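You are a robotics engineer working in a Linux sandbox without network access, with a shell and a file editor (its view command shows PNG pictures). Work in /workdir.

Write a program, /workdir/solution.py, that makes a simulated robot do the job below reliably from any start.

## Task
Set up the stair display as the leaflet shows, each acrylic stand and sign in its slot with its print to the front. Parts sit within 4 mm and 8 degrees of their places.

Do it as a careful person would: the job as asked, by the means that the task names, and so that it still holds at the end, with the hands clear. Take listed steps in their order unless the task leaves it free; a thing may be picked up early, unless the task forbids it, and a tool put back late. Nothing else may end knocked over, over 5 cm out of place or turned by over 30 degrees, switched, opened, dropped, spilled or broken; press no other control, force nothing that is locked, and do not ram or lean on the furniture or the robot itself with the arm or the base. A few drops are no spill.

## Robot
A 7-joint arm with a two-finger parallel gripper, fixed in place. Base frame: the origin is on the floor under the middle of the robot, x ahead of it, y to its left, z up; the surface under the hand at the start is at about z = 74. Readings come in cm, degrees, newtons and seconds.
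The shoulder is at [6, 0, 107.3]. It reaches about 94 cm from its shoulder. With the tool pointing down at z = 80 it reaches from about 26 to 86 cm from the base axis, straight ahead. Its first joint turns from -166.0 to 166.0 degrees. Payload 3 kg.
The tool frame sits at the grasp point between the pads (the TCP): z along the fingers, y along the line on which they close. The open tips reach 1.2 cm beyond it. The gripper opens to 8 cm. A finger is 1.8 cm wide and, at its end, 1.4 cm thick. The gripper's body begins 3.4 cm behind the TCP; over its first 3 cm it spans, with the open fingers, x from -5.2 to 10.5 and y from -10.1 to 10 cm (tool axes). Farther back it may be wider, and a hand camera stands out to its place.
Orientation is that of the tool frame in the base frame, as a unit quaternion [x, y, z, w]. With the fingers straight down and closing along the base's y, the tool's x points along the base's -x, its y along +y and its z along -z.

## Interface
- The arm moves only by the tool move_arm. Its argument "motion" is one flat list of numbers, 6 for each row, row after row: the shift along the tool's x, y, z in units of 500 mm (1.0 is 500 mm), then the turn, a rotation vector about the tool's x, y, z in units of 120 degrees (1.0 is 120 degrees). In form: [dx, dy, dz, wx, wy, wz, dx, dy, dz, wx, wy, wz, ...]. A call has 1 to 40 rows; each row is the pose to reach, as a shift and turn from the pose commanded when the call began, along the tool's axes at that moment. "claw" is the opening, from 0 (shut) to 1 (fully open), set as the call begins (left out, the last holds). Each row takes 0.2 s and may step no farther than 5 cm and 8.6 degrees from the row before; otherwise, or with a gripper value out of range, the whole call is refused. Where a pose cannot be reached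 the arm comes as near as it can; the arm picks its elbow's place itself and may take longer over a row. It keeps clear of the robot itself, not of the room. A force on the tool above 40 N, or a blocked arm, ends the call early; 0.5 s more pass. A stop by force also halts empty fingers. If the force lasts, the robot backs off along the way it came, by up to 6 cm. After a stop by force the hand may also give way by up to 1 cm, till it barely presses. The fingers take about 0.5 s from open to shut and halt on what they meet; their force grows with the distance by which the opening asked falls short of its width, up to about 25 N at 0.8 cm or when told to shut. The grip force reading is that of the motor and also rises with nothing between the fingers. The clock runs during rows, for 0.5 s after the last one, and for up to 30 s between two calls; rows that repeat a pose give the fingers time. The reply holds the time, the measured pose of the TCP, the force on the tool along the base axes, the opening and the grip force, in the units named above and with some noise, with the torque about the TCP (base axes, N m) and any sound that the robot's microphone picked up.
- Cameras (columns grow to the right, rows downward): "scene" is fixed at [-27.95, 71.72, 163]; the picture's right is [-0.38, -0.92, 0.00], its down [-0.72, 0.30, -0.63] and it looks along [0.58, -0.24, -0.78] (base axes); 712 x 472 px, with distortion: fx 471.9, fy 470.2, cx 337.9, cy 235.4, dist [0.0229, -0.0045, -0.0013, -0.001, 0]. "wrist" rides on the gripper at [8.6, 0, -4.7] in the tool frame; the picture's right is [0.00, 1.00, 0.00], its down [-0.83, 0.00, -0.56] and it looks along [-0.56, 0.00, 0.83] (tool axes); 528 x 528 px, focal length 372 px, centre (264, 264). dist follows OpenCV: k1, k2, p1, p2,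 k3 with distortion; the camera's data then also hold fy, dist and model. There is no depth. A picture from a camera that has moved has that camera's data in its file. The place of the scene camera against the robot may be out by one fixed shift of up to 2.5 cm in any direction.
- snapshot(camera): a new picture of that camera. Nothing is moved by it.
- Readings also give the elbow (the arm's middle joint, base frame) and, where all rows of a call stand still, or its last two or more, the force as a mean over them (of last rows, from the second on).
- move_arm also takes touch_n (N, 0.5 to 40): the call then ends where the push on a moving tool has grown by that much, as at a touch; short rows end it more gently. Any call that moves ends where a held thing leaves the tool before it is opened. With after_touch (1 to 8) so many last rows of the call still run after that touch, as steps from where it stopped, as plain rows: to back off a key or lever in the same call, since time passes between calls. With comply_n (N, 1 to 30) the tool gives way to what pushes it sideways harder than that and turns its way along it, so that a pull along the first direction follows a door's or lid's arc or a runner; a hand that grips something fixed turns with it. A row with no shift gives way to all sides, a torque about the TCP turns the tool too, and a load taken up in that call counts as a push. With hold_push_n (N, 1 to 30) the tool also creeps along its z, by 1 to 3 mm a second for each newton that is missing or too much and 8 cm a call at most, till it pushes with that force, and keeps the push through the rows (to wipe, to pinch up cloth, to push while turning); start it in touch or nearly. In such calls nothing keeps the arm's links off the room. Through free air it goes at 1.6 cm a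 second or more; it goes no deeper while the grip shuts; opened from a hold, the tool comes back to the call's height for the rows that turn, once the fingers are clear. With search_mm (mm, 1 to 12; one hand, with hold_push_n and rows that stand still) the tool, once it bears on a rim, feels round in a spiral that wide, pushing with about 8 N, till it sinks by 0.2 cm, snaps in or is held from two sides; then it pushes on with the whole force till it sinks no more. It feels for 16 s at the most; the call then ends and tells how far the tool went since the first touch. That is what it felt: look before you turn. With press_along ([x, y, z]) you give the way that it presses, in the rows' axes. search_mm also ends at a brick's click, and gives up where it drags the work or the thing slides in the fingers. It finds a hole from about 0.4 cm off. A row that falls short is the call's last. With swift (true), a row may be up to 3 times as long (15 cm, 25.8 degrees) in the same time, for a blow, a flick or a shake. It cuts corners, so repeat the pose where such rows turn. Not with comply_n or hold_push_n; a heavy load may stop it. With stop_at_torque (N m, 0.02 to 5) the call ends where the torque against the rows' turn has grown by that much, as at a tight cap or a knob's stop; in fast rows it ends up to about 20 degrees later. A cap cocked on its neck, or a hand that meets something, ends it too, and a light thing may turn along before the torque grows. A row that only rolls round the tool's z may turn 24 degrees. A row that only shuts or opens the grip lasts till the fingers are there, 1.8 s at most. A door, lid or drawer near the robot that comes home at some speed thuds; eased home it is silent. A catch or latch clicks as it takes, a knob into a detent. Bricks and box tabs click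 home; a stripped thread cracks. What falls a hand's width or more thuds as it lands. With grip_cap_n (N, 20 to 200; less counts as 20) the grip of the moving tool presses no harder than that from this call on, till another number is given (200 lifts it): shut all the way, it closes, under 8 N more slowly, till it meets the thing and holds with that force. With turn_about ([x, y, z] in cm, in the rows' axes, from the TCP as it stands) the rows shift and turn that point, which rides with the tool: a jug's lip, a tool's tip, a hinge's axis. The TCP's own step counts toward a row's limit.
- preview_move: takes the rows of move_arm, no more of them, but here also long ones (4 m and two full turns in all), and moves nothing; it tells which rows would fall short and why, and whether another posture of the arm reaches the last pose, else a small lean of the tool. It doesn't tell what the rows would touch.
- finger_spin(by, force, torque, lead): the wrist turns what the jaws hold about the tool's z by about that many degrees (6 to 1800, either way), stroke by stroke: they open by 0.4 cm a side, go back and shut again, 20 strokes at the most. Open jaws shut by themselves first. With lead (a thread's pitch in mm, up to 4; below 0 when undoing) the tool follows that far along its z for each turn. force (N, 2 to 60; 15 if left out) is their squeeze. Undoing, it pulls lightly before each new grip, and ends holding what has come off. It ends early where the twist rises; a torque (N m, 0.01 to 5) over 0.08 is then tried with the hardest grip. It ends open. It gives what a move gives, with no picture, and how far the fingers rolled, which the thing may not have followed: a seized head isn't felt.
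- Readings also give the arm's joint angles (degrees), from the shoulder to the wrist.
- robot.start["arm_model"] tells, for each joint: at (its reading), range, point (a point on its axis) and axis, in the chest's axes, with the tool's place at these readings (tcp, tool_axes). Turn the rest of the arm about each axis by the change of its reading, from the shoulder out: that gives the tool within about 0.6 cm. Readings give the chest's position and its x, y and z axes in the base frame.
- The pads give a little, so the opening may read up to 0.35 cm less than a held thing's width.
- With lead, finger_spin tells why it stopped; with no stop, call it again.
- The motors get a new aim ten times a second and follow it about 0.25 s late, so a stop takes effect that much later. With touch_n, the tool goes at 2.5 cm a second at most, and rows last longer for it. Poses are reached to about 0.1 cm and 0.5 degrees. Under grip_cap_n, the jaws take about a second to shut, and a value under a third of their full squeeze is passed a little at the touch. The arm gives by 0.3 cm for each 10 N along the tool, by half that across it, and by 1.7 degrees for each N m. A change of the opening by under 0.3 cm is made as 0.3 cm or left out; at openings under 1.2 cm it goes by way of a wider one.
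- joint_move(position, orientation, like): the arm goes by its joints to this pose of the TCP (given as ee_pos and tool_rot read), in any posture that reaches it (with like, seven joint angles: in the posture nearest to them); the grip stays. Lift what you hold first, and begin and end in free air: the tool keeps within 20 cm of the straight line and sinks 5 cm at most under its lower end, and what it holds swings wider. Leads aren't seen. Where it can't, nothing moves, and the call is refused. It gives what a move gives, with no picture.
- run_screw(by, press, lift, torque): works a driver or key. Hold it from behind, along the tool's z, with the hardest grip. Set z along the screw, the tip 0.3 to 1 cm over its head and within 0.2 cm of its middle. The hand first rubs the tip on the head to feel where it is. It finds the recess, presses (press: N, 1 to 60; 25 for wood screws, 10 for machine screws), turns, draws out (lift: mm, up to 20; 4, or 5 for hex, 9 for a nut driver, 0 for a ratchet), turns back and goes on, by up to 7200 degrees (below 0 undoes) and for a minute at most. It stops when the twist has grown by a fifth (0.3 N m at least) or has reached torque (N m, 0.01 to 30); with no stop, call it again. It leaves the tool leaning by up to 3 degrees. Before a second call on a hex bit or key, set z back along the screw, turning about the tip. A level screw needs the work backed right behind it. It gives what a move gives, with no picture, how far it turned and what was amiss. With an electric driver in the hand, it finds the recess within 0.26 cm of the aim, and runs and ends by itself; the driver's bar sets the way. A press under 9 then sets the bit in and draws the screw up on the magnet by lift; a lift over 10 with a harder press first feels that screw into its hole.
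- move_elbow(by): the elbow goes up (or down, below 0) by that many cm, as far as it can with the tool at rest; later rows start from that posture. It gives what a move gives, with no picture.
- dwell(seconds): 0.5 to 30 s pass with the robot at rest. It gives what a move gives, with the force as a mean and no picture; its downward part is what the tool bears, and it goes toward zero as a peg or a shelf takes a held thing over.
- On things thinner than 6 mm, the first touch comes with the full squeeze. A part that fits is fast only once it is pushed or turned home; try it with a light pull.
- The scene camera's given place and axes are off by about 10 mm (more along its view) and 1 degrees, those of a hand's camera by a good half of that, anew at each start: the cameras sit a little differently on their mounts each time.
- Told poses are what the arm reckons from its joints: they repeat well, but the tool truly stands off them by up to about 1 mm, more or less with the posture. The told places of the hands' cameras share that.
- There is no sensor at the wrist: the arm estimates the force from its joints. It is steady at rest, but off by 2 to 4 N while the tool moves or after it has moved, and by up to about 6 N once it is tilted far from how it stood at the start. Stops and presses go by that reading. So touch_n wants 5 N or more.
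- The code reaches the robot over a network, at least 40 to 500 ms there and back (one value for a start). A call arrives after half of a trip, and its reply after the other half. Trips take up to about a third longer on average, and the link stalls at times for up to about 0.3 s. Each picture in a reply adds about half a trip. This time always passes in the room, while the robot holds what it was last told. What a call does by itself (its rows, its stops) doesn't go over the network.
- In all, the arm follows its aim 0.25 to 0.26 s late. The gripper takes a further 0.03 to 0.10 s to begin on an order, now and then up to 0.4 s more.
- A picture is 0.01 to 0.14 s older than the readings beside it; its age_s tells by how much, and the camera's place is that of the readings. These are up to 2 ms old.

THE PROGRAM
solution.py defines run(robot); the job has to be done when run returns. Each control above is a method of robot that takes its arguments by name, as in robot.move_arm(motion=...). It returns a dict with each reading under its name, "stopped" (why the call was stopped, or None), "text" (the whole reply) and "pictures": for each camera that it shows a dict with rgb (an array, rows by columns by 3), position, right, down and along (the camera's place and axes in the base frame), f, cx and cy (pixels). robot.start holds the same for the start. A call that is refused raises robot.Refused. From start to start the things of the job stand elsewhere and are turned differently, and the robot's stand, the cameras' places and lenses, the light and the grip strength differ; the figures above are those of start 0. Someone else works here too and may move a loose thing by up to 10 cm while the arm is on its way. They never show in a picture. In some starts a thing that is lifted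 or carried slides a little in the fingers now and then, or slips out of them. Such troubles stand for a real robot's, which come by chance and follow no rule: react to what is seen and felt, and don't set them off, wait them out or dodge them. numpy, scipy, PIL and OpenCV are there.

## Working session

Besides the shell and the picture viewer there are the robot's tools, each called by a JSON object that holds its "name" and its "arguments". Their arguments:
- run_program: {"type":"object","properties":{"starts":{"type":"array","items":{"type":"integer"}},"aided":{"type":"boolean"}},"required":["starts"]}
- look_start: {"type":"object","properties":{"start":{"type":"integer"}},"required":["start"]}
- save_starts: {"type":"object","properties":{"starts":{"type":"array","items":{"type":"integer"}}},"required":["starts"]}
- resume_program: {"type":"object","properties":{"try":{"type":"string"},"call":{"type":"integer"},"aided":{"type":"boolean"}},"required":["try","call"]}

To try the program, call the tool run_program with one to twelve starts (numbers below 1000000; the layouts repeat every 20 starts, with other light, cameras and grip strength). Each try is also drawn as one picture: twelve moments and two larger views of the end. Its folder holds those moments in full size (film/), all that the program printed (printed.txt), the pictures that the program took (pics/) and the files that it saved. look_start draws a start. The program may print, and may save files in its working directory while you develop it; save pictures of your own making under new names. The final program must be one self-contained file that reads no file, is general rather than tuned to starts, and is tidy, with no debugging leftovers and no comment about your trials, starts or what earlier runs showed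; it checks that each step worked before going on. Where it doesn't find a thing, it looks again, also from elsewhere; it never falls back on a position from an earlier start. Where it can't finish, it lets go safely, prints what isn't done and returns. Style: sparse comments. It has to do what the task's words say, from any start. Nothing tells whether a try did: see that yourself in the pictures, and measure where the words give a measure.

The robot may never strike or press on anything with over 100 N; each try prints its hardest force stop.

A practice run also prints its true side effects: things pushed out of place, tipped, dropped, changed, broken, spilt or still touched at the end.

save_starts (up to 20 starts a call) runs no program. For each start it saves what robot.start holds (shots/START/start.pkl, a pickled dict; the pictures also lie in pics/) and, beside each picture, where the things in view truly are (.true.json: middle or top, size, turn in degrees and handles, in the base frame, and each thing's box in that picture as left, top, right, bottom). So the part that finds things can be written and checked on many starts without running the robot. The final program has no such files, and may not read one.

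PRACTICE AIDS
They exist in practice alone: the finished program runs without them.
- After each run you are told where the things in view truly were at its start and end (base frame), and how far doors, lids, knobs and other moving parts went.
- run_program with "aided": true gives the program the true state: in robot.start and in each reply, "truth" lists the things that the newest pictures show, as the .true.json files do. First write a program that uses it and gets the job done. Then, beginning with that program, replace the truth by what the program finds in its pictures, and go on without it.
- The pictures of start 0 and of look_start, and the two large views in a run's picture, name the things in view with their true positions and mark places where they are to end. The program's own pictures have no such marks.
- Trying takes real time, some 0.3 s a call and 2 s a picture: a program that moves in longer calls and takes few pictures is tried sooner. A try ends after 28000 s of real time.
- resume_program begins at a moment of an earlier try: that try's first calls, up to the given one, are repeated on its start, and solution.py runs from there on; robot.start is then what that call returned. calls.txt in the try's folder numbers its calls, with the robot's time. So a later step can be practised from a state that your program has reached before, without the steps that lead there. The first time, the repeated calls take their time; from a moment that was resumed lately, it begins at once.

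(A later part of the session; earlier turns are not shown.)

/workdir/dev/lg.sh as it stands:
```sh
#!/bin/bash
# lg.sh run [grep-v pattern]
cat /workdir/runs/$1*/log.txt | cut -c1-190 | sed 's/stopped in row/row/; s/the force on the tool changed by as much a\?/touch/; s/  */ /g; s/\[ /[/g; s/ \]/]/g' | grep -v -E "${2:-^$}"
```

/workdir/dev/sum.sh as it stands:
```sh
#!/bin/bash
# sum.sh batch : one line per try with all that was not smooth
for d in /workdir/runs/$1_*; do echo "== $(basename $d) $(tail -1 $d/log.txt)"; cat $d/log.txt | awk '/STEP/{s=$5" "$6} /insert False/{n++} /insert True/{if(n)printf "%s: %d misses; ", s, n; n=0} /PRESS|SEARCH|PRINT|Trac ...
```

{"name": "run_program", "arguments": {"starts": [700,704,718,703,716,701,702,709,712,719,706,707], "aided": true}}

```text
start 700: the program ran to its end; ended at 638 s after 311 calls; force stops 0; side effects: none; picture: runs/026_start700/film.png
truly, at the start (base frame, cm): display base middle [46.6, 53.7, 75.1], turned 36.0 degrees; stepped side panel middle [35.7, 77.5, 80.6], turned -34.0 degrees; stepped side panel middle [39.1, 82.4, 80.6], turned -34.0 degrees; slotted shelf middle [7.8, 62.7, 74.5], turned -44.0 degrees; slotted shelf middle [15.3, 64.1, 74.5], turned -45.0 degrees; slotted shelf middle [22.1, 72.1, 74.5], turned -32.0 degrees; frog acrylic stand middle [58.6, 21.8, 77.9], turned -46.0 degrees; price sign middle [69.5, 21.2, 77.7], turned -46.0 degrees; bird acrylic stand middle [58.5, 32.8, 77.7], turned -46.0 degrees; cat acrylic stand middle [58.7, 10.8, 78.0], turned -46.0 degrees; rabbit acrylic stand middle [64.0, 27.0, 78.3], turned -46.0 degrees; bear acrylic stand middle [47.6, 22.4, 77.9], turned -46.0 degrees; cloud acrylic stand middle [64.1,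 16.0, 77.7], turned -46.0 degrees; star acrylic stand middle [53.2, 16.6, 78.0], turned -46.0 degrees; fish acrylic stand middle [53.1, 27.5, 77.7], turned -46.0 degrees; name plate middle [69.3, 32.0, 77.0], turned -46.0 degrees
truly, at the end (base frame, cm): display base middle [46.6, 53.7, 75.1], turned 36.0 degrees; stepped side panel middle [37.1, 48.3, 80.4], turned 126.0 degrees; stepped side panel middle [54.6, 61.1, 80.4], turned 126.0 degrees; slotted shelf middle [46.0, 54.5, 81.9], turned -144.0 degrees; slotted shelf middle [42.9, 58.6, 85.5], turned 36.0 degrees; slotted shelf middle [49.0, 50.3, 78.3], turned 36.0 degrees; frog acrylic stand middle [43.9, 46.5, 80.6], turned 36.0 degrees; price sign middle [49.0, 50.2, 80.5], turned 36.0 degrees; bird acrylic stand middle [54.2, 54.0, 80.5], turned 36.0 degrees; cat acrylic stand middle [40.9, 50.7, 84.4], turned 36.0 degrees; rabbit acrylic stand middle [46.0, 54.5, 84.7], turned 36.0 degrees; bear acrylic stand middle [51.2, 58.2, 84.2], turned 36.0 degrees; cloud acrylic stand middle [37.7, 54.8, 87.7], turned 36.0 degrees; star acrylic stand middle [42.9, 58.6, 88.0], turned 36.0 degrees; fish acrylic stand middle [48.1, 62.4, 87.7], turned 36.0 degrees; name plate middle [51.6, 46.8, 76.8], turned 36.0 degrees
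The display is set up.

start 704: the program ran to its end; ended at 588 s after 314 calls; force stops 0; side effects: none; picture: runs/026_start704/film.png
truly, at the start (base frame, cm): display base middle [63.7, 25.6, 75.1], turned 0.0 degrees; stepped side panel middle [74.5, 50.1, 80.6], turned -76.0 degrees; stepped side panel middle [80.3, 51.5, 80.6], turned -76.0 degrees; slotted shelf middle [42.7, 59.4, 74.5], turned -93.0 degrees; slotted shelf middle [51.1, 53.0, 74.5], turned -88.0 degrees; slotted shelf middle [59.6, 59.4, 74.5], turned -84.0 degrees; frog acrylic stand middle [56.3, -10.6, 77.9], turned -81.0 degrees; price sign middle [64.9, -17.4, 77.7], turned -81.0 degrees; bird acrylic stand middle [62.5, -1.6, 77.7], turned -81.0 degrees; cat acrylic stand middle [50.1, -19.6, 78.0], turned -81.0 degrees; rabbit acrylic stand middle [63.7, -9.5, 78.3], turned -81.0 degrees; bear acrylic stand middle [47.7, -3.8, 77.9], turned -81.0 degrees; cloud acrylic stand middle [57.5, -18.5, 77.7], turned -81.0 degrees; star acrylic stand middle [48.9, -11.7, 78.0], turned -81.0 degrees; fish acrylic stand middle [55.1, -2.7, 77.7], turned -81.0 degrees; name plate middle [70.9, -8.4, 77.0], turned -81.0 degrees
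truly, at the end (base frame, cm): display base middle [63.7, 25.6, 75.1], turned 0.0 degrees; stepped side panel middle [53.0, 26.8, 80.4], turned 90.0 degrees; stepped side panel middle [74.6, 26.7, 80.4], turned 90.0 degrees; slotted shelf middle [63.7, 21.3, 78.3], turned 180.0 degrees; slotted shelf middle [63.7, 26.5, 81.9], turned 179.0 degrees; slotted shelf middle [63.7, 31.7, 85.5], turned 0.0 degrees; frog acrylic stand middle [57.2, 21.4, 80.6], turned 0.0 degrees; price sign middle [63.7, 21.3, 80.5], turned 0.0 degrees; bird acrylic stand middle [70.1, 21.2, 80.5], turned 0.0 degrees; cat acrylic stand middle [57.3, 26.6, 84.4], turned -1.0 degrees; rabbit acrylic stand middle [63.8, 26.5, 84.7], turned -1.0 degrees; bear acrylic stand middle [70.1, 26.5, 84.2], turned -1.0 degrees; cloud acrylic stand middle [57.4, 31.7, 87.7], turned 0.0 degrees; star acrylic stand middle [63.8, 31.7, 88.0], turned 0.0 degrees; fish acrylic stand middle [70.2, 31.7, 87.7], turned 0.0 degrees; name plate middle [63.7, 17.1, 76.8], turned 0.0 degrees
The display is set up.

start 718: the program ran to its end; ended at 591 s after 301 calls; force stops 0; side effects: none; picture: runs/026_start718/film.png
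truly, at the start (base frame, cm): display base middle [47.4, 46.6, 75.1], turned 43.0 degrees; stepped side panel middle [32.1, 76.9, 80.6], turned -47.0 degrees; stepped side panel middle [36.5, 81.0, 80.6], turned -47.0 degrees; slotted shelf middle [20.4, 55.9, 74.5], turned -38.0 degrees; slotted shelf middle [40.7, 63.2, 74.5], turned 41.0 degrees; slotted shelf middle [17.8, 73.7, 74.5], turned -56.0 degrees; frog acrylic stand middle [64.6, 25.5, 77.9], turned -40.0 degrees; price sign middle [75.6, 26.0, 77.7], turned -40.0 degrees; bird acrylic stand middle [63.4, 36.3, 77.7], turned -40.0 degrees; cat acrylic stand middle [65.8, 14.6, 78.0], turned -40.0 degrees; rabbit acrylic stand middle [69.5, 31.2, 78.3], turned -40.0 degrees; bear acrylic stand middle [53.7, 24.9, 77.9], turned -40.0 degrees; cloud acrylic stand middle [70.7, 20.3, 77.7], turned -40.0 degrees; star acrylic stand middle [59.8, 19.7, 78.0], turned -40.0 degrees; fish acrylic stand middle [58.6, 30.6, 77.7], turned -40.0 degrees; name plate middle [74.2, 36.7, 77.0], turned -40.0 degrees
truly, at the end (base frame, cm): display base middle [47.4, 46.6, 75.1], turned 43.0 degrees; stepped side panel middle [38.7, 40.2, 80.4], turned 133.0 degrees; stepped side panel middle [54.6, 54.8, 80.4], turned 133.0 degrees; slotted shelf middle [50.3, 43.5, 78.3], turned -137.0 degrees; slotted shelf middle [46.7, 47.4, 81.9], turned -137.0 degrees; slotted shelf middle [43.2, 51.2, 85.5], turned -137.0 degrees; frog acrylic stand middle [45.6, 39.2, 80.6], turned 43.0 degrees; price sign middle [50.3, 43.5, 80.5], turned 43.0 degrees; bird acrylic stand middle [55.0, 47.8, 80.5], turned 43.0 degrees; cat acrylic stand middle [42.1, 43.0, 84.4], turned 43.0 degrees; rabbit acrylic stand middle [46.7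, 47.4, 84.7], turned 43.0 degrees; bear acrylic stand middle [51.4, 51.7, 84.2], turned 43.0 degrees; cloud acrylic stand middle [38.5, 46.9, 87.7], turned 43.0 degrees; star acrylic stand middle [43.2, 51.2, 88.0], turned 43.0 degrees; fish acrylic stand middle [47.9, 55.6, 87.7], turned 43.0 degrees; name plate middle [53.2, 40.4, 76.8], turned 43.0 degrees
The display is set up.

start 703: the program ran to its end; ended at 683 s after 350 calls; force stops 0; side effects: none; picture: runs/026_start703/film.png
truly, at the start (base frame, cm): display base middle [48.6, 52.9, 75.1], turned 142.0 degrees; stepped side panel middle [33.4, 83.2, 80.6], turned -63.0 degrees; stepped side panel middle [38.7, 86.0, 80.6], turned -63.0 degrees; slotted shelf middle [9.1, 65.0, 74.5], turned -49.0 degrees; slotted shelf middle [20.0, 67.0, 74.5], turned -51.0 degrees; slotted shelf middle [21.4, 76.5, 74.5], turned -43.0 degrees; frog acrylic stand middle [69.4, 26.0, 77.9], turned -47.0 degrees; price sign middle [80.3, 25.3, 77.7], turned -47.0 degrees; bird acrylic stand middle [69.3, 36.9, 77.7], turned -47.0 degrees; cat acrylic stand middle [69.4, 15.0, 78.0], turned -47.0 degrees; rabbit acrylic stand middle [74.8, 31.1, 78.3], turned -47.0 degrees; bear acrylic stand middle [58.4, 26.6, 77.9], turned -47.0 degrees; cloud acrylic stand middle [74.9, 20.2, 77.7], turned -47.0 degrees; star acrylic stand middle [63.9, 20.8, 78.0], turned -47.0 degrees; fish acrylic stand middle [63.9, 31.7, 77.7], turned -47.0 degrees; name plate middle [80.1, 36.1, 77.0], turned -47.0 degrees
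truly, at the end (base frame, cm): display base middle [48.6, 52.9, 75.1], turned 142.0 degrees; stepped side panel middle [56.4, 45.2, 80.4], turned -128.0 degrees; stepped side panel middle [39.4, 58.6, 80.4], turned -128.0 degrees; slotted shelf middle [51.2, 56.2, 78.3], turned 142.0 degrees; slotted shelf middle [48.0, 52.1, 81.9], turned 142.0 degrees; slotted shelf middle [44.8, 48.0, 85.5], turned -38.0 degrees; frog acrylic stand middle [56.3, 52.2, 80.6], turned 142.0 degrees; price sign middle [51.2, 56.2, 80.5], turned 142.0 degrees; bird acrylic stand middle [46.2, 60.2, 80.5], turned 142.0 degrees; cat acrylic stand middle [53.0, 48.1, 84.4], turned 142.0 degrees; rabbit acrylic stand middle [48.0, 52.1, 84.7], turned 141.0 degrees; bear acrylic stand middle [43.0, 56.0, 84.2], turned 142.0 degrees; cloud acrylic stand middle [49.8, 44.1, 87.7], turned 142.0 degrees; star acrylic stand middle [44.8, 48.1, 88.0], turned 142.0 degrees; fish acrylic stand middle [39.7, 52.0, 87.7], turned 142.0 degrees; name plate middle [53.9, 59.5, 76.8], turned 142.0 degrees
bear: the bear slipped out of the fingers
the bear is not to be seen
The display is set up.

start 716: the program ran to its end; ended at 581 s after 306 calls; force stops 0; side effects: none; picture: runs/026_start716/film.png
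truly, at the start (base frame, cm): display base middle [62.5, 17.6, 75.1], turned 175.0 degrees; stepped side panel middle [75.7, 51.1, 80.6], turned -120.0 degrees; stepped side panel middle [80.9, 48.1, 80.6], turned -120.0 degrees; slotted shelf middle [45.4, 67.0, 74.5], turned -99.0 degrees; slotted shelf middle [43.3, 30.0, 74.5], turned 85.0 degrees; slotted shelf middle [60.6, 57.4, 74.5], turned -85.0 degrees; frog acrylic stand middle [56.6, -10.5, 77.9], turned -100.0 degrees; price sign middle [62.5, -19.7, 77.7], turned -100.0 degrees; bird acrylic stand middle [65.4, -4.0, 77.7], turned -100.0 degrees; cat acrylic stand middle [47.8, -17.0, 78.0], turned -100.0 degrees; rabbit acrylic stand middle [64.0, -11.9, 78.3], turned -100.0 degrees; bear acrylic stand middle [50.6, -1.3, 77.9], turned -100.0 degrees; cloud acrylic stand middle [55.2, -18.4, 77.7], turned -100.0 degrees; star acrylic stand middle [49.2, -9.2, 78.0], turned -100.0 degrees; fish acrylic stand middle [58.0, -2.7, 77.7], turned -100.0 degrees; name plate middle [71.1, -13.2, 77.0], turned -100.0 degrees
truly, at the end (base frame, cm): display base middle [62.5, 17.6, 75.1], turned 175.0 degrees; stepped side panel middle [73.1, 15.6, 80.4], turned -95.0 degrees; stepped side panel middle [51.6, 17.4, 80.4], turned -95.0 degrees; slotted shelf middle [62.0, 11.5, 85.5], turned -5.0 degrees; slotted shelf middle [62.8, 21.8, 78.3], turned -5.0 degrees; slotted shelf middle [62.4, 16.7, 81.9], turned -5.0 degrees; frog acrylic stand middle [69.1, 21.3, 80.6], turned 175.0 degrees; price sign middle [62.7, 21.8, 80.5], turned 175.0 degrees; bird acrylic stand middle [56.4, 22.3, 80.5], turned 175.0 degrees; cat acrylic stand middle [68.7, 16.2, 84.4], turned 175.0 degrees; rabbit acrylic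 stand middle [62.4, 16.7, 84.7], turned 175.0 degrees; bear acrylic stand middle [55.9, 17.3, 84.2], turned 175.0 degrees; cloud acrylic stand middle [68.3, 11.0, 87.7], turned 175.0 degrees; star acrylic stand middle [62.0, 11.5, 88.0], turned 175.0 degrees; fish acrylic stand middle [55.6, 12.1, 87.7], turned 175.0 degrees; name plate middle [63.2, 26.1, 76.8], turned 175.0 degrees
The display is set up.

start 701: the program ran to its end; ended at 700 s after 307 calls; force stops 0; side effects: none; picture: runs/026_start701/film.png
truly, at the start (base frame, cm): display base middle [29.8, 47.8, 75.1], turned -140.0 degrees; stepped side panel middle [28.5, 81.0, 80.6], turned -51.0 degrees; stepped side panel middle [33.2, 84.8, 80.6], turned -51.0 degrees; slotted shelf middle [-0.5, 61.3, 74.5], turned -36.0 degrees; slotted shelf middle [8.3, 64.1, 74.5], turned -45.0 degrees; slotted shelf middle [15.7, 73.7, 74.5], turned -46.0 degrees; frog acrylic stand middle [52.6, 22.4, 77.9], turned -28.0 degrees; price sign middle [63.2, 25.2, 77.7], turned -28.0 degrees; bird acrylic stand middle [49.1, 32.8, 77.7], turned -28.0 degrees; cat acrylic stand middle [56.1, 12.0, 78.0], turned -28.0 degrees; rabbit acrylic stand middle [56.2, 29.0, 78.3], turned -28.0 degrees; bear acrylic stand middle [42.0, 19.6, 77.9], turned -28.0 degrees; cloud acrylic stand middle [59.7, 18.6, 77.7], turned -28.0 degrees; star acrylic stand middle [49.1, 15.8, 78.0], turned -28.0 degrees; fish acrylic stand middle [45.6, 26.1, 77.7], turned -28.0 degrees; name plate middle [59.6, 35.4, 77.0], turned -28.0 degrees
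truly, at the end (base frame, cm): display base middle [29.8, 47.8, 75.1], turned -140.0 degrees; stepped side panel middle [38.8, 53.8, 80.4], turned -50.0 degrees; stepped side panel middle [22.2, 39.9, 80.4], turned -50.0 degrees; slotted shelf middle [30.4, 47.0, 81.9], turned -140.0 degrees; slotted shelf middle [27.1, 51.0, 78.3], turned -140.0 degrees; slotted shelf middle [33.7, 43.0, 85.5], turned -140.0 degrees; frog acrylic stand middle [32.0, 55.2, 80.6], turned -140.0 degrees; price sign middle [27.2, 51.0, 80.5], turned -140.0 degrees; bird acrylic stand middle [22.2, 46.9, 80.5], turned -140.0 degrees; cat acrylic stand middle [35.3, 51.1, 84.4], turned -140.0 degrees; rabbit acrylic stand middle [30.4, 47.0, 84.7], turned -140.0 degrees; bear acrylic stand middle [25.5, 42.9, 84.2], turned -140.0 degrees; cloud acrylic stand middle [38.6, 47.1, 87.7], turned -140.0 degrees; star acrylic stand middle [33.8, 43.1, 88.0], turned -140.0 degrees; fish acrylic stand middle [28.8, 38.9, 87.7], turned -140.0 degrees; name plate middle [24.3, 54.3, 76.8], turned -140.0 degrees
shelf: the shelf slipped out of the fingers
The display is set up.

start 702: the program ran to its end; ended at 491 s after 279 calls; force stops 0; side effects: none; picture: runs/026_start702/film.png
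truly, at the start (base frame, cm): display base middle [61.3, 16.9, 75.1], turned -39.0 degrees; stepped side panel middle [68.4, 53.9, 80.6], turned -89.0 degrees; stepped side panel middle [74.4, 54.0, 80.6], turned -89.0 degrees; slotted shelf middle [42.4, 50.7, 74.5], turned -86.0 degrees; slotted shelf middle [62.4, 49.5, 74.5], turned -90.0 degrees; frog acrylic stand middle [59.4, -16.3, 77.9], turned -86.0 degrees; price sign middle [67.5, -23.7, 77.7], turned -86.0 degrees; bird acrylic stand middle [66.2, -7.8, 77.7], turned -86.0 degrees; cat acrylic stand middle [52.5, -24.9, 78.0], turned -86.0 degrees; rabbit acrylic stand middle [66.9, -15.7, 78.3], turned -86.0 degrees; bear acrylic stand middle [51.3, -8.9, 77.9], turned -86.0 degrees; cloud acrylic stand middle [60.0, -24.3, 77.7], turned -86.0 degrees; star acrylic stand middle [51.9, -16.9, 78.0], turned -86.0 degrees; fish acrylic stand middle [58.8, -8.4, 77.7], turned -86.0 degrees; name plate middle [74.1, -15.2, 77.0], turned -86.0 degrees; large slotted block middle [62.4, -16.1, 75.0], turned -86.0 degrees
truly, at the end (base frame, cm): display base middle [61.3, 16.9, 75.1], turned -39.0 degrees; stepped side panel middle [53.7, 24.6, 80.4], turned 51.0 degrees; stepped side panel middle [70.5, 11.0, 80.4], turned 51.0 degrees; slotted shelf middle [58.8, 13.6, 78.3], turned 141.0 degrees; slotted shelf middle [62.0, 17.7, 81.9], turned 141.0 degrees; slotted shelf middle [65.2, 21.7, 85.5], turned -39.0 degrees; frog acrylic stand middle [53.8, 17.6, 80.6], turned -39.0 degrees; price sign middle [58.8, 13.6, 80.5], turned -39.0 degrees; bird acrylic stand middle [63.7, 9.6, 80.5], turned -39.0 degrees; cat acrylic stand middle [57.0, 21.7, 84.4], turned -39.0 degrees; rabbit acrylic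 stand middle [62.0, 17.6, 84.7], turned -39.0 degrees; bear acrylic stand middle [67.0, 13.7, 84.2], turned -39.0 degrees; cloud acrylic stand middle [60.2, 25.7, 87.7], turned -39.0 degrees; star acrylic stand middle [65.2, 21.7, 88.0], turned -39.0 degrees; fish acrylic stand middle [70.2, 17.6, 87.7], turned -39.0 degrees; name plate middle [56.0, 10.3, 76.8], turned -39.0 degrees
The display is set up.

start 709: the program ran to its end; ended at 524 s after 311 calls; force stops 0; side effects: none; picture: runs/026_start709/film.png
truly, at the start (base frame, cm): display base middle [56.1, 21.5, 75.1], turned -87.0 degrees; stepped side panel middle [70.2, 54.2, 80.6], turned -84.0 degrees; stepped side panel middle [76.2, 54.8, 80.6], turned -84.0 degrees; slotted shelf middle [44.2, 52.1, 74.5], turned -91.0 degrees; slotted shelf middle [51.7, 56.0, 74.5], turned -86.0 degrees; slotted shelf middle [61.1, 50.8, 74.5], turned -100.0 degrees; frog acrylic stand middle [59.7, -7.1, 77.9], turned -88.0 degrees; price sign middle [67.4, -14.9, 77.7], turned -88.0 degrees; bird acrylic stand middle [66.9, 1.1, 77.7], turned -88.0 degrees; cat acrylic stand middle [52.4, -15.4, 78.0], turned -88.0 degrees; rabbit acrylic stand middle [67.2, -6.9, 78.3], turned -88.0 degrees; bear acrylic stand middle [51.9, 0.6, 77.9], turned -88.0 degrees; cloud acrylic stand middle [59.9, -15.1, 77.7], turned -88.0 degrees; star acrylic stand middle [52.2, -7.4, 78.0], turned -88.0 degrees; fish acrylic stand middle [59.4, 0.8, 77.7], turned -88.0 degrees; name plate middle [74.5, -6.6, 77.0], turned -88.0 degrees
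truly, at the end (base frame, cm): display base middle [56.1, 21.5, 75.1], turned -87.0 degrees; stepped side panel middle [56.7, 32.3, 80.4], turned 3.0 degrees; stepped side panel middle [57.8, 10.7, 80.4], turned 3.0 degrees; slotted shelf middle [51.9, 21.2, 78.3], turned -87.0 degrees; slotted shelf middle [57.1, 21.5, 81.9], turned -87.0 degrees; slotted shelf middle [62.3, 21.7, 85.5], turned -87.0 degrees; frog acrylic stand middle [51.6, 27.6, 80.6], turned -87.0 degrees; price sign middle [51.9, 21.3, 80.5], turned -87.0 degrees; bird acrylic stand middle [52.3, 14.8, 80.5], turned -87.0 degrees; cat acrylic stand middle [56.8, 27.9, 84.4], turned -87.0 degrees; rabbit acrylic stand middle [57.1, 21.5, 84.7], turned -87.0 degrees; bear acrylic stand middle [57.4, 15.2, 84.2], turned -87.0 degrees; cloud acrylic stand middle [62.0, 28.1, 87.7], turned -87.0 degrees; star acrylic stand middle [62.3, 21.7, 88.0], turned -87.0 degrees; fish acrylic stand middle [62.6, 15.3, 87.7], turned -87.0 degrees; name plate middle [47.6, 21.1, 76.8], turned -87.0 degrees
The display is set up.

start 712: the program ran to its end; ended at 530 s after 306 calls; force stops 0; side effects: none; picture: runs/026_start712/film.png
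truly, at the start (base frame, cm): display base middle [58.7, 11.8, 75.1], turned -88.0 degrees; stepped side panel middle [74.2, 37.5, 80.6], turned -67.0 degrees; stepped side panel middle [79.7, 39.9, 80.6], turned -67.0 degrees; slotted shelf middle [49.5, 53.9, 74.5], turned 93.0 degrees; slotted shelf middle [56.2, 44.5, 74.5], turned -90.0 degrees; slotted shelf middle [64.3, 48.2, 74.5], turned -91.0 degrees; frog acrylic stand middle [57.5, -16.5, 77.9], turned -90.0 degrees; price sign middle [64.9, -24.5, 77.7], turned -90.0 degrees; bird acrylic stand middle [65.0, -8.5, 77.7], turned -90.0 degrees; cat acrylic stand middle [49.9, -24.5, 78.0], turned -90.0 degrees; rabbit acrylic stand middle [65.0, -16.5, 78.3], turned -90.0 degrees; bear acrylic stand middle [50.0, -8.5, 77.9], turned -90.0 degrees; cloud acrylic stand middle [57.4, -24.5, 77.7], turned -90.0 degrees; star acrylic stand middle [50.0, -16.5, 78.0], turned -90.0 degrees; fish acrylic stand middle [57.5, -8.6, 77.7], turned -90.0 degrees; name plate middle [72.3, -16.6, 77.0], turned -90.0 degrees
truly, at the end (base frame, cm): display base middle [58.7, 11.9, 75.1], turned -88.0 degrees; stepped side panel middle [60.2, 1.1, 80.4], turned 2.0 degrees; stepped side panel middle [59.6, 22.7, 80.4], turned 2.0 degrees; slotted shelf middle [54.5, 11.8, 78.3], turned 92.0 degrees; slotted shelf middle [59.7, 11.9, 81.9], turned -88.0 degrees; slotted shelf middle [65.0, 12.1, 85.5], turned -88.0 degrees; frog acrylic stand middle [54.3, 18.1, 80.6], turned -88.0 degrees; price sign middle [54.5, 11.7, 80.5], turned -88.0 degrees; bird acrylic stand middle [54.7, 5.3, 80.5], turned -88.0 degrees; cat acrylic stand middle [59.6, 18.4, 84.4], turned -88.0 degrees; rabbit acrylic stand middle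 [59.7, 11.9, 84.7], turned -88.0 degrees; bear acrylic stand middle [59.9, 5.6, 84.2], turned -88.0 degrees; cloud acrylic stand middle [64.8, 18.5, 87.7], turned -88.0 degrees; star acrylic stand middle [65.0, 12.1, 88.0], turned -89.0 degrees; fish acrylic stand middle [65.2, 5.6, 87.7], turned -88.0 degrees; name plate middle [50.2, 11.6, 76.8], turned -88.0 degrees
shelf: the shelf slipped out of the fingers
The display is set up.

start 719: the program ran to its end; ended at 585 s after 288 calls; force stops 0; side effects: none; picture: runs/026_start719/film.png
truly, at the start (base frame, cm): display base middle [41.8, 65.7, 75.1], turned -134.0 degrees; stepped side panel middle [15.0, 75.4, 80.6], turned -65.0 degrees; stepped side panel middle [20.4, 78.0, 80.6], turned -65.0 degrees; slotted shelf middle [2.7, 51.1, 74.5], turned -53.0 degrees; slotted shelf middle [5.8, 61.1, 74.5], turned 133.0 degrees; slotted shelf middle [10.1, 66.0, 74.5], turned -45.0 degrees; frog acrylic stand middle [54.5, 23.8, 77.9], turned -23.0 degrees; price sign middle [64.8, 27.6, 77.7], turned -23.0 degrees; bird acrylic stand middle [50.1, 33.9, 77.7], turned -23.0 degrees; cat acrylic stand middle [58.9, 13.8, 78.0], turned -23.0 degrees; rabbit acrylic stand middle [57.4, 30.7, 78.3], turned -23.0 degrees; bear acrylic stand middle [44.2, 20.0, 77.9], turned -23.0 degrees; cloud acrylic stand middle [61.9, 20.7, 77.7], turned -23.0 degrees; star acrylic stand middle [51.6, 16.9, 78.0], turned -23.0 degrees; fish acrylic stand middle [47.2, 26.9, 77.7], turned -23.0 degrees; name plate middle [60.3, 37.4, 77.0], turned -23.0 degrees
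truly, at the end (base frame, cm): display base middle [41.7, 65.7, 75.1], turned -134.0 degrees; stepped side panel middle [35.1, 57.1, 80.4], turned -44.0 degrees; stepped side panel middle [50.0, 72.7, 80.4], turned -44.0 degrees; slotted shelf middle [38.6, 68.7, 78.3], turned 46.0 degrees; slotted shelf middle [42.4, 65.1, 81.9], turned -134.0 degrees; slotted shelf middle [46.2, 61.5, 85.5], turned 46.0 degrees; frog acrylic stand middle [43.1, 73.3, 80.6], turned -134.0 degrees; price sign middle [38.7, 68.7, 80.5], turned -133.0 degrees; bird acrylic stand middle [34.2, 64.1, 80.5], turned -134.0 degrees; cat acrylic stand middle [46.8, 69.7, 84.4], turned -133.0 degrees; rabbit acrylic stand middle [42.4, 65.1, 84.7], turned -134.0 degrees; bear acrylic stand middle [38.0, 60.5, 84.2], turned -133.0 degrees; cloud acrylic stand middle [50.6, 66.1, 87.7], turned -134.0 degrees; star acrylic stand middle [46.2, 61.5, 88.0], turned -134.0 degrees; fish acrylic stand middle [41.7, 56.8, 87.7], turned -134.0 degrees; name plate middle [35.6, 71.6, 76.8], turned -134.0 degrees
The display is set up.

start 706: the program ran to its end; ended at 551 s after 321 calls; force stops 0; side effects: none; picture: runs/026_start706/film.png
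truly, at the start (base frame, cm): display base middle [60.1, 17.8, 75.1], turned -43.0 degrees; stepped side panel middle [71.5, 53.8, 80.6], turned -93.0 degrees; stepped side panel middle [77.5, 53.4, 80.6], turned -93.0 degrees; slotted shelf middle [47.5, 54.1, 74.5], turned -89.0 degrees; slotted shelf middle [56.7, 54.0, 74.5], turned -90.0 degrees; slotted shelf middle [64.2, 53.9, 74.5], turned -94.0 degrees; frog acrylic stand middle [63.6, -13.7, 77.9], turned -84.0 degrees; price sign middle [71.8, -20.9, 77.7], turned -84.0 degrees; bird acrylic stand middle [70.2, -5.0, 77.7], turned -84.0 degrees; cat acrylic stand middle [56.9, -22.5, 78.0], turned -84.0 degrees; rabbit acrylic stand middle [71.0, -13.0, 78.3], turned -84.0 degrees; bear acrylic stand middle [55.3, -6.5, 77.9], turned -84.0 degrees; cloud acrylic stand middle [64.4, -21.7, 77.7], turned -84.0 degrees; star acrylic stand middle [56.1, -14.5, 78.0], turned -84.0 degrees; fish acrylic stand middle [62.8, -5.8, 77.7], turned -84.0 degrees; name plate middle [78.3, -12.2, 77.0], turned -84.0 degrees
truly, at the end (base frame, cm): display base middle [60.1, 17.8, 75.1], turned -43.0 degrees; stepped side panel middle [52.9, 26.0, 80.4], turned 47.0 degrees; stepped side panel middle [68.8, 11.3, 80.4], turned 47.0 degrees; slotted shelf middle [57.2, 14.6, 78.3], turned 137.0 degrees; slotted shelf middle [60.8, 18.5, 81.9], turned 137.0 degrees; slotted shelf middle [64.3, 22.3, 85.5], turned -43.0 degrees; frog acrylic stand middle [52.5, 18.9, 80.6], turned -43.0 degrees; price sign middle [57.2, 14.6, 80.5], turned -43.0 degrees; bird acrylic stand middle [61.9, 10.3, 80.5], turned -42.0 degrees; cat acrylic stand middle [56.1, 22.9, 84.4], turned -43.0 degrees; rabbit acrylic stand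 middle [60.8, 18.5, 84.7], turned -43.0 degrees; bear acrylic stand middle [65.5, 14.2, 84.2], turned -43.0 degrees; cloud acrylic stand middle [59.6, 26.7, 87.7], turned -43.0 degrees; star acrylic stand middle [64.3, 22.3, 88.0], turned -43.0 degrees; fish acrylic stand middle [69.1, 17.9, 87.7], turned -43.0 degrees; name plate middle [54.3, 11.5, 76.8], turned -43.0 degrees
shelf: the shelf slipped out of the fingers
price: the price slipped out of the fingers
The display is set up.

start 707: the program ran to its end; ended at 548 s after 283 calls; force stops 0; side effects: none; picture: runs/026_start707/film.png
truly, at the start (base frame, cm): display base middle [39.3, 46.8, 75.1], turned 66.0 degrees; stepped side panel middle [29.0, 80.6, 80.6], turned -54.0 degrees; stepped side panel middle [33.8, 84.2, 80.6], turned -54.0 degrees; slotted shelf middle [6.0, 59.6, 74.5], turned -54.0 degrees; slotted shelf middle [8.0, 70.4, 74.5], turned 140.0 degrees; slotted shelf middle [18.7, 77.4, 74.5], turned -40.0 degrees; frog acrylic stand middle [63.7, 28.6, 77.9], turned -50.0 degrees; price sign middle [74.6, 27.2, 77.7], turned -50.0 degrees; bird acrylic stand middle [64.3, 39.5, 77.7], turned -50.0 degrees; cat acrylic stand middle [63.0, 17.6, 78.0], turned -50.0 degrees; rabbit acrylic stand middle [69.4, 33.3, 78.3], turned -50.0 degrees; bear acrylic stand middle [52.8, 29.9, 77.9], turned -50.0 degrees; cloud acrylic stand middle [68.8, 22.4, 77.7], turned -50.0 degrees; star acrylic stand middle [57.9, 23.8, 78.0], turned -50.0 degrees; fish acrylic stand middle [58.6, 34.7, 77.7], turned -50.0 degrees; name plate middle [75.0, 38.0, 77.0], turned -50.0 degrees
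truly, at the end (base frame, cm): display base middle [39.3, 46.8, 75.1], turned 66.0 degrees; stepped side panel middle [33.9, 37.4, 80.4], turned 156.0 degrees; stepped side panel middle [42.7, 57.2, 80.4], turned 156.0 degrees; slotted shelf middle [38.5, 47.2, 81.9], turned -114.0 degrees; slotted shelf middle [43.2, 45.1, 78.3], turned 66.0 degrees; slotted shelf middle [33.7, 49.3, 85.5], turned 66.0 degrees; frog acrylic stand middle [40.6, 39.3, 80.6], turned 66.0 degrees; price sign middle [43.2, 45.1, 80.5], turned 66.0 degrees; bird acrylic stand middle [45.8, 51.0, 80.5], turned 66.0 degrees; cat acrylic stand middle [35.9, 41.4, 84.4], turned 66.0 degrees; rabbit acrylic stand middle [38.5, 47.2, 84.7], turned 67.0 degrees; bear acrylic stand middle [41.1, 53.0, 84.2], turned 66.0 degrees; cloud acrylic stand middle [31.1, 43.5, 87.7], turned 66.0 degrees; star acrylic stand middle [33.7, 49.3, 88.0], turned 66.0 degrees; fish acrylic stand middle [36.3, 55.3, 87.7], turned 66.0 degrees; name plate middle [47.1, 43.4, 76.8], turned 66.0 degrees
The display is set up.
```

```bash
cd /workdir && dev/sum.sh 026 500
```

```text
== 026_start700 [311 637s p76] real 716 cpu 41
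side panel: 1 misses; cat c1.7: 1 misses; 

== 026_start701 [307 700s p78] real 755 cpu 44
p19] PRINT shelf: the shelf slipped out; p19] SEARCH shelf ; p72] detect tray [54.11 25.1 76.03] ; 

== 026_start702 [279 491s p70] real 603 cpu 39

== 026_start703 [350 683s p91] real 771 cpu 63
p49] PRINT bear: the bear slipped out; p49] SEARCH bear ; p58] PRINT the bear is not to; p58] SEARCH bear ; 

== 026_start704 [314 588s p78] real 686 cpu 41
side panel: 1 misses; p51] detect tray [ 59.26 -10.22 76.11]; price c2.5: 1 misses; 

== 026_start706 [321 551s p84] real 664 cpu 51
p19] PRINT shelf: the shelf slipped out; p19] SEARCH shelf ; p67] PRINT price: the price slipped out; p67] SEARCH price ; p78] detect tray [ 66.56 -13.37 76.09]; 

== 026_start707 [283 548s p72] real 650 cpu 38
p46] detect tray [66.03 30.53 76.11] ; 

== 026_start709 [311 524s p76] real 638 cpu 40
side panel: 3 misses; frog c3.0: 1 misses; p70] detect tray [62.68 -7.06 76.08] ; 

== 026_start712 [306 530s p77] real 625 cpu 43
p23] PRINT shelf: the shelf slipped out; p23] SEARCH shelf ; 

== 026_start716 [306 581s p73] real 704 cpu 46

== 026_start718 [301 591s p76] real 679 cpu 42
p71] detect base [47.44 46.63 76.24] ; 

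== 026_start719 [288 584s p71] real 690 cpu 37
```

```bash
cd /workdir && rm -rf dev/src_v20 && cp -r dev/src dev/src_v20; dev/lg.sh 026_start703 "held truth" | awk '/slipped out/{f=1} f{print; n++} n>42{exit}' | grep -v -E "fit (shelf|rack)" | cut -c1-170; echo; dev/lg.sh 026_start709 | awk '/STEP side/{f=1} /STEP shelf/{exit} f{print}' | cut -c1-150; echo;  dev/lg.sh 026_start709 | grep -B6 -A3 "p70] detect tray" | cut -c1-150
```

```text
[197 355s p49] PRINT bear: the bear slipped out of the fingers
[198 357s p49] SEARCH bear [57.6 30.1 86.6]
[204 366s p52] fit base+10 v3 q0.80/0.83 n899 [0.01 0.04 0.] [-0. 0. 0.1]
[204 366s p52] fit tray+4 v3 q0.76/0.81 n1042 [-0.01 -0.01 -0.01] [0. 0. 0.1]
[204 366s p52] pose_from bear False 0.25
[210 383s p55] fit base+10 v3 q0.83/0.90 n1105 [-0.01 0. -0.01] [-0. -0. -0.]
[210 383s p55] fit tray+4 v3 q0.76/0.83 n1329 [0. 0.01 0.01] [0. 0. 0.]
[210 383s p55] pose_from bear False 0.25
[216 403s p58] fit base+10 v3 q0.83/0.86 n1836 [-0. -0.01 -0.01] [0. 0. -0.]
[216 403s p58] fit tray+4 v3 q0.73/0.79 n1344 [0. -0.01 -0.] [0. -0. -0.]
[216 403s p58] pose_from bear False 0.25
[216 403s p58] PRINT the bear is not to be seen
[216 403s p58] SEARCH bear [57.6 30.1 86.6]
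[222 420s p61] fit base+10 v3 q0.84/0.81 n734 [0.02 -0. 0.01] [-0. 0. 0.]
[222 420s p61] fit tray+4 v3 q0.72/0.72 n875 [-0.01 0. -0.01] [-0. -0. -0.]
[222 420s p61] pose_from bear [59.93 30.75 76.28] [-0.2 0. -34.2] 0.85
[227 434s p63] pose_from bear [59.93 30.75 76.27] [-0.2 0.2 -34.2] 0.85
[227 434s p63] found bear [59.93 30.75 76.31] [0. 0. -34.2] None [{'name': 'bear acrylic stand', 'centre': [60.0, 30.7, 76.3], 'size': [4.1, 0.5, 5.7], 'yaw': -34.0, 'til
[228 434s p63] STEP bear c26.5 w4.1 tcp[0. 3.6 1.2] tilt15/15 -> None False rel0.0/0 up0 
[230 448s p64] fit bear+0 v1 q0.85/0.85 n95 [0.01 -0.04 -0.] [-0. -0. 0.1]
[235 457s p64] picked gap 3.96 q [61. 42. -30. 113. 62. 27. -71.]
[235 457s p64] LAY [9.01 71.01 74.25] [0. 0. 135.]
[237 465s p65] fit bear+0 v1 q0.68/0.67 n69 [0.03 0. 0.] [-0.5 0.1 -0.2]
[239 469s p65] stop: row 10: touch [] [6.51, 68.56, 75.41] [-0.8, -1.4, 2.3] 3.96
[242 471s p66] fit bear+0 v1 q0.82/0.83 n89 [-0.03 -0. -0.01] [-0.2 0.3 0.2]
[242 471s p66] LAY done
[243 471s p66] STEP bear c18.7 w4.1 tcp[0. 3.9 1.3] tilt50/40 -> ('tray', 2) False rel0.0/0 up0 
[245 480s p67] fit bear+0 v1 q0.79/0.81 n81 [-0.03 0.03 0.] [0. -0. -0.1]
[250 487s p67] picked gap 4.01 q [126. 55. -38. 102. -74. 14. -45.]
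[252 496s p68] fit bear+0 v1 q0.48/0.43 n31 [0.07 -0.02 -0.01] [-0.3 1.7 -0.]
[252 496s p68] fit tray+4 v1 q0.66/0.80 n100 [-0.02 -0.02 -0.01] [0. -0. -0.2]
[255 501s p68] insert True left 0.05 of - off [-0.04 0.02] [-0.8 -1.1 5.2]
[258 505s p69] fit tray+5 v1 q0.63/0.91 n258 [0. 0.01 0.01] [-0. -0. 0.1]
[258 505s p69] fit bear+0 v1 q0.75/0.75 n69 [-0.01 0.05 -0.] [0.5 0.2 0.]
[259 505s p69] STEP bear c2.5 w0.5 tcp[0.5 5.6 0.] tilt15/15 -> ('shelf', 1, 2) True rel0.4/0 up0 
[261 510s p70] fit tray+5 v1 q0.74/0.81 n143 [-0.01 0. -0.] [0. -0. 0.1]
[261 510s p70] fit bear+0 v1 q0.71/0.70 n61 [-0.01 0. -0.01] [-0. -0. -0.2]
[265 516s p70] picked gap 0.43 q [6. 41. 5. 95. 11. 53. 50.]
[267 523s p71] fit bear+0 v1 q0.60/0.59 n73 [0.01 -0. 0.] [-0.2 -0.1 0.1]

[22 50s p10] STEP side panel c0.4 w5.2 tcp[5.2 9.8 -0.1] tilt20/20 -> ('groove', -1) True rel0.2/0 up0 
[24 56s p11] fit rack+2 v1 q0.73/0.96 n275 [-0.03 0.04 0.01] [-0. -0. 0.1]
[24 56s p11] fit side panel+0 v1 q0.59/0.60 n127 [-0.01 -0.01 0.] [0. 0. 0.]
[28 62s p11] picked gap 5.16 q [24. 58. 22. 68. -41. 45. -126.]
[31 73s p12] held truth-est [0.03 0.06 -0.08] tilt 2
[31 73s p12] fit side panel+0 v1 q0.72/0.71 n100 [-0.04 -0. -0.03] [-0.4 0.2 0.4]
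[31 73s p12] fit base+0 v1 q0.94/0.94 n91 [-0.03 0.01 0.02] [-0. -0. 0.]
[34 78s p12] stop: row 10: touch [] [61.73, 32.71, 85.84] [-0.3, 0.8, 1.2] 5.16
[35 80s p12] stop: row 6: touch [] [61.72, 32.69, 85.83] [-0.8, 1.4, 0.4] 5.16
[35 80s p12] insert False left 0.74 of - off [0.27 -0.04] [-0.8 1.4 0.4]
[39 83s p13] held truth-est [0.02 0.01 -0.] tilt 2
[39 83s p13] fit side panel+0 v1 q0.76/0.71 n100 [-0.01 -0. 0.05] [0.2 -0. -0.3]
[39 83s p13] fit base+0 v1 q0.95/0.95 n82 [0. 0.01 0.] [-0. -0. 0.]
[41 87s p13] stop: row 10: touch [] [61.79, 32.73, 85.83] [1.4, 2.1, 1.8] 5.16
[42 88s p13] stop: row 5: touch [] [61.78, 32.73, 85.82] [0.3, 2.3, 1.3] 5.16
[42 88s p13] insert False left 0.78 of - off [0.33 0.02] [0.3 2.3 1.3]
[46 92s p14] held truth-est [-0.01 0.03 -0.07] tilt 2
[46 92s p14] fit side panel+0 v1 q0.78/0.73 n100 [-0. 0. 0.] [0. 0.3 -0.]
[46 92s p14] fit base+0 v1 q0.96/0.96 n81 [-0. -0.01 -0.] [-0. -0. -0.]
[48 95s p14] stop: row 9: touch [] [61.9, 32.65, 85.9] [-0.2, 0.1, 1.9] 5.16
[49 97s p14] stop: row 6: touch [] [61.87, 32.66, 85.89] [-0.9, -0.4, 2.9] 5.16
[49 97s p14] insert False left 0.85 of - off [0.28 -0.02] [-0.9 -0.4 2.9]
[53 100s p15] held truth-est [-0.02 0.04 -0.02] tilt 1
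[53 100s p15] fit side panel+0 v1 q0.79/0.76 n100 [0. 0. 0.01] [0. 0.6 -0.1]
[53 100s p15] fit base+0 v1 q0.96/0.96 n81 [-0. -0.01 -0.] [-0. -0. 0.]
[55 105s p15] insert True left 0.04 of - off [-0.03 0.05] [1.5 0.6 1.6]
[60 114s p17] fit base+1 v1 q0.83/0.94 n292 [0.04 -0.03 -0.01] [0. -0. 0.1]
[60 114s p17] fit side panel+0 v1 q0.75/0.76 n153 [-0.01 -0.01 -0.01] [-0.1 0.1 -0.1]
[61 114s p17] STEP side panel c1.6 w5.2 tcp[5.2 9.9 -0.2] tilt34/34 -> ('groove', 1) True rel0.2/0 up0 
[63 118s p18] fit rack+1 v1 q0.71/0.92 n197 [0.01 -0.08 0.01] [0. 0. 0.2]
[63 118s p18] fit side panel+0 v1 q0.61/0.62 n111 [0. -0.01 0.02] [0.1 -0. 0.2]
[67 125s p18] picked gap 5.16 q [30. 65. 10. 55. -44. 36. -123.]
[70 136s p19] held truth-est [-0.01 -0.02 0.01] tilt 2
[70 136s p19] fit side panel+0 v1 q0.64/0.60 n89 [-0.05 -0.02 -0.01] [-0. -0.9 -0.2]
[70 136s p19] fit base+1 v1 q0.96/0.97 n85 [-0.02 0.02 -0.] [0. -0. -0.1]
[73 141s p19] insert True left -0.05 of - off [0.04 -0.04] [0.8 -1.1 0.9]
[78 151s p21] fit base+2 v1 q0.82/0.94 n530 [-0. -0.03 -0.01] [0. 0. -0.]
[78 151s p21] fit side panel+0 v1 q0.79/0.80 n153 [-0.01 0. -0.02] [-0. 0.1 0.]

[282 469s p67] insert True left 0.09 of - off [-0.07 0.06] [1.4 1.8 1.1]
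[285 472s p68] fit base+14 v1 q0.76/0.80 n539 [-0.02 -0. 0.] [-0. -0. 0.]
[285 472s p68] fit price+0 v1 q0.85/0.86 n98 [-0.01 0.05 -0.01] [0.1 -0.1 0.]
[286 472s p68] STEP name plate c7.2 w0.5 tcp[0. 4.2 0.] tilt0/5 -> front True rel0.7/5 up0 
[288 479s p69] fit tray+1 v1 q0.57/0.30 n149 [0.06 0.09 -0.] [-0. 0. 0.]
[288 479s p69] fit tray+1 v1 q0.56/0.29 n149 [0.07 0.1 -0.] [-0. 0. 0.]
[290 483s p70] detect tray [62.68 -7.06 76.08] [-0. 0. -88.1]
[292 489s p71] fit tray+1 v1 q0.58/0.34 n145 [0.06 0.04 -0.] [-0. 0. -0.]
[292 489s p71] fit name plate+0 v1 q0.65/0.64 n106 [-0. -0. 0.] [-0.1 0. 0.]
[296 495s p71] picked gap 0.42 q [-15. 45. 11. 93. -12. 44. -91.]
```

```bash
cd /workdir && python3 dev/shot.py 026_start703 a 50,51,52,53,54,55,56,57,58,59,60,61 .6 4
```

```text
(no output)
```

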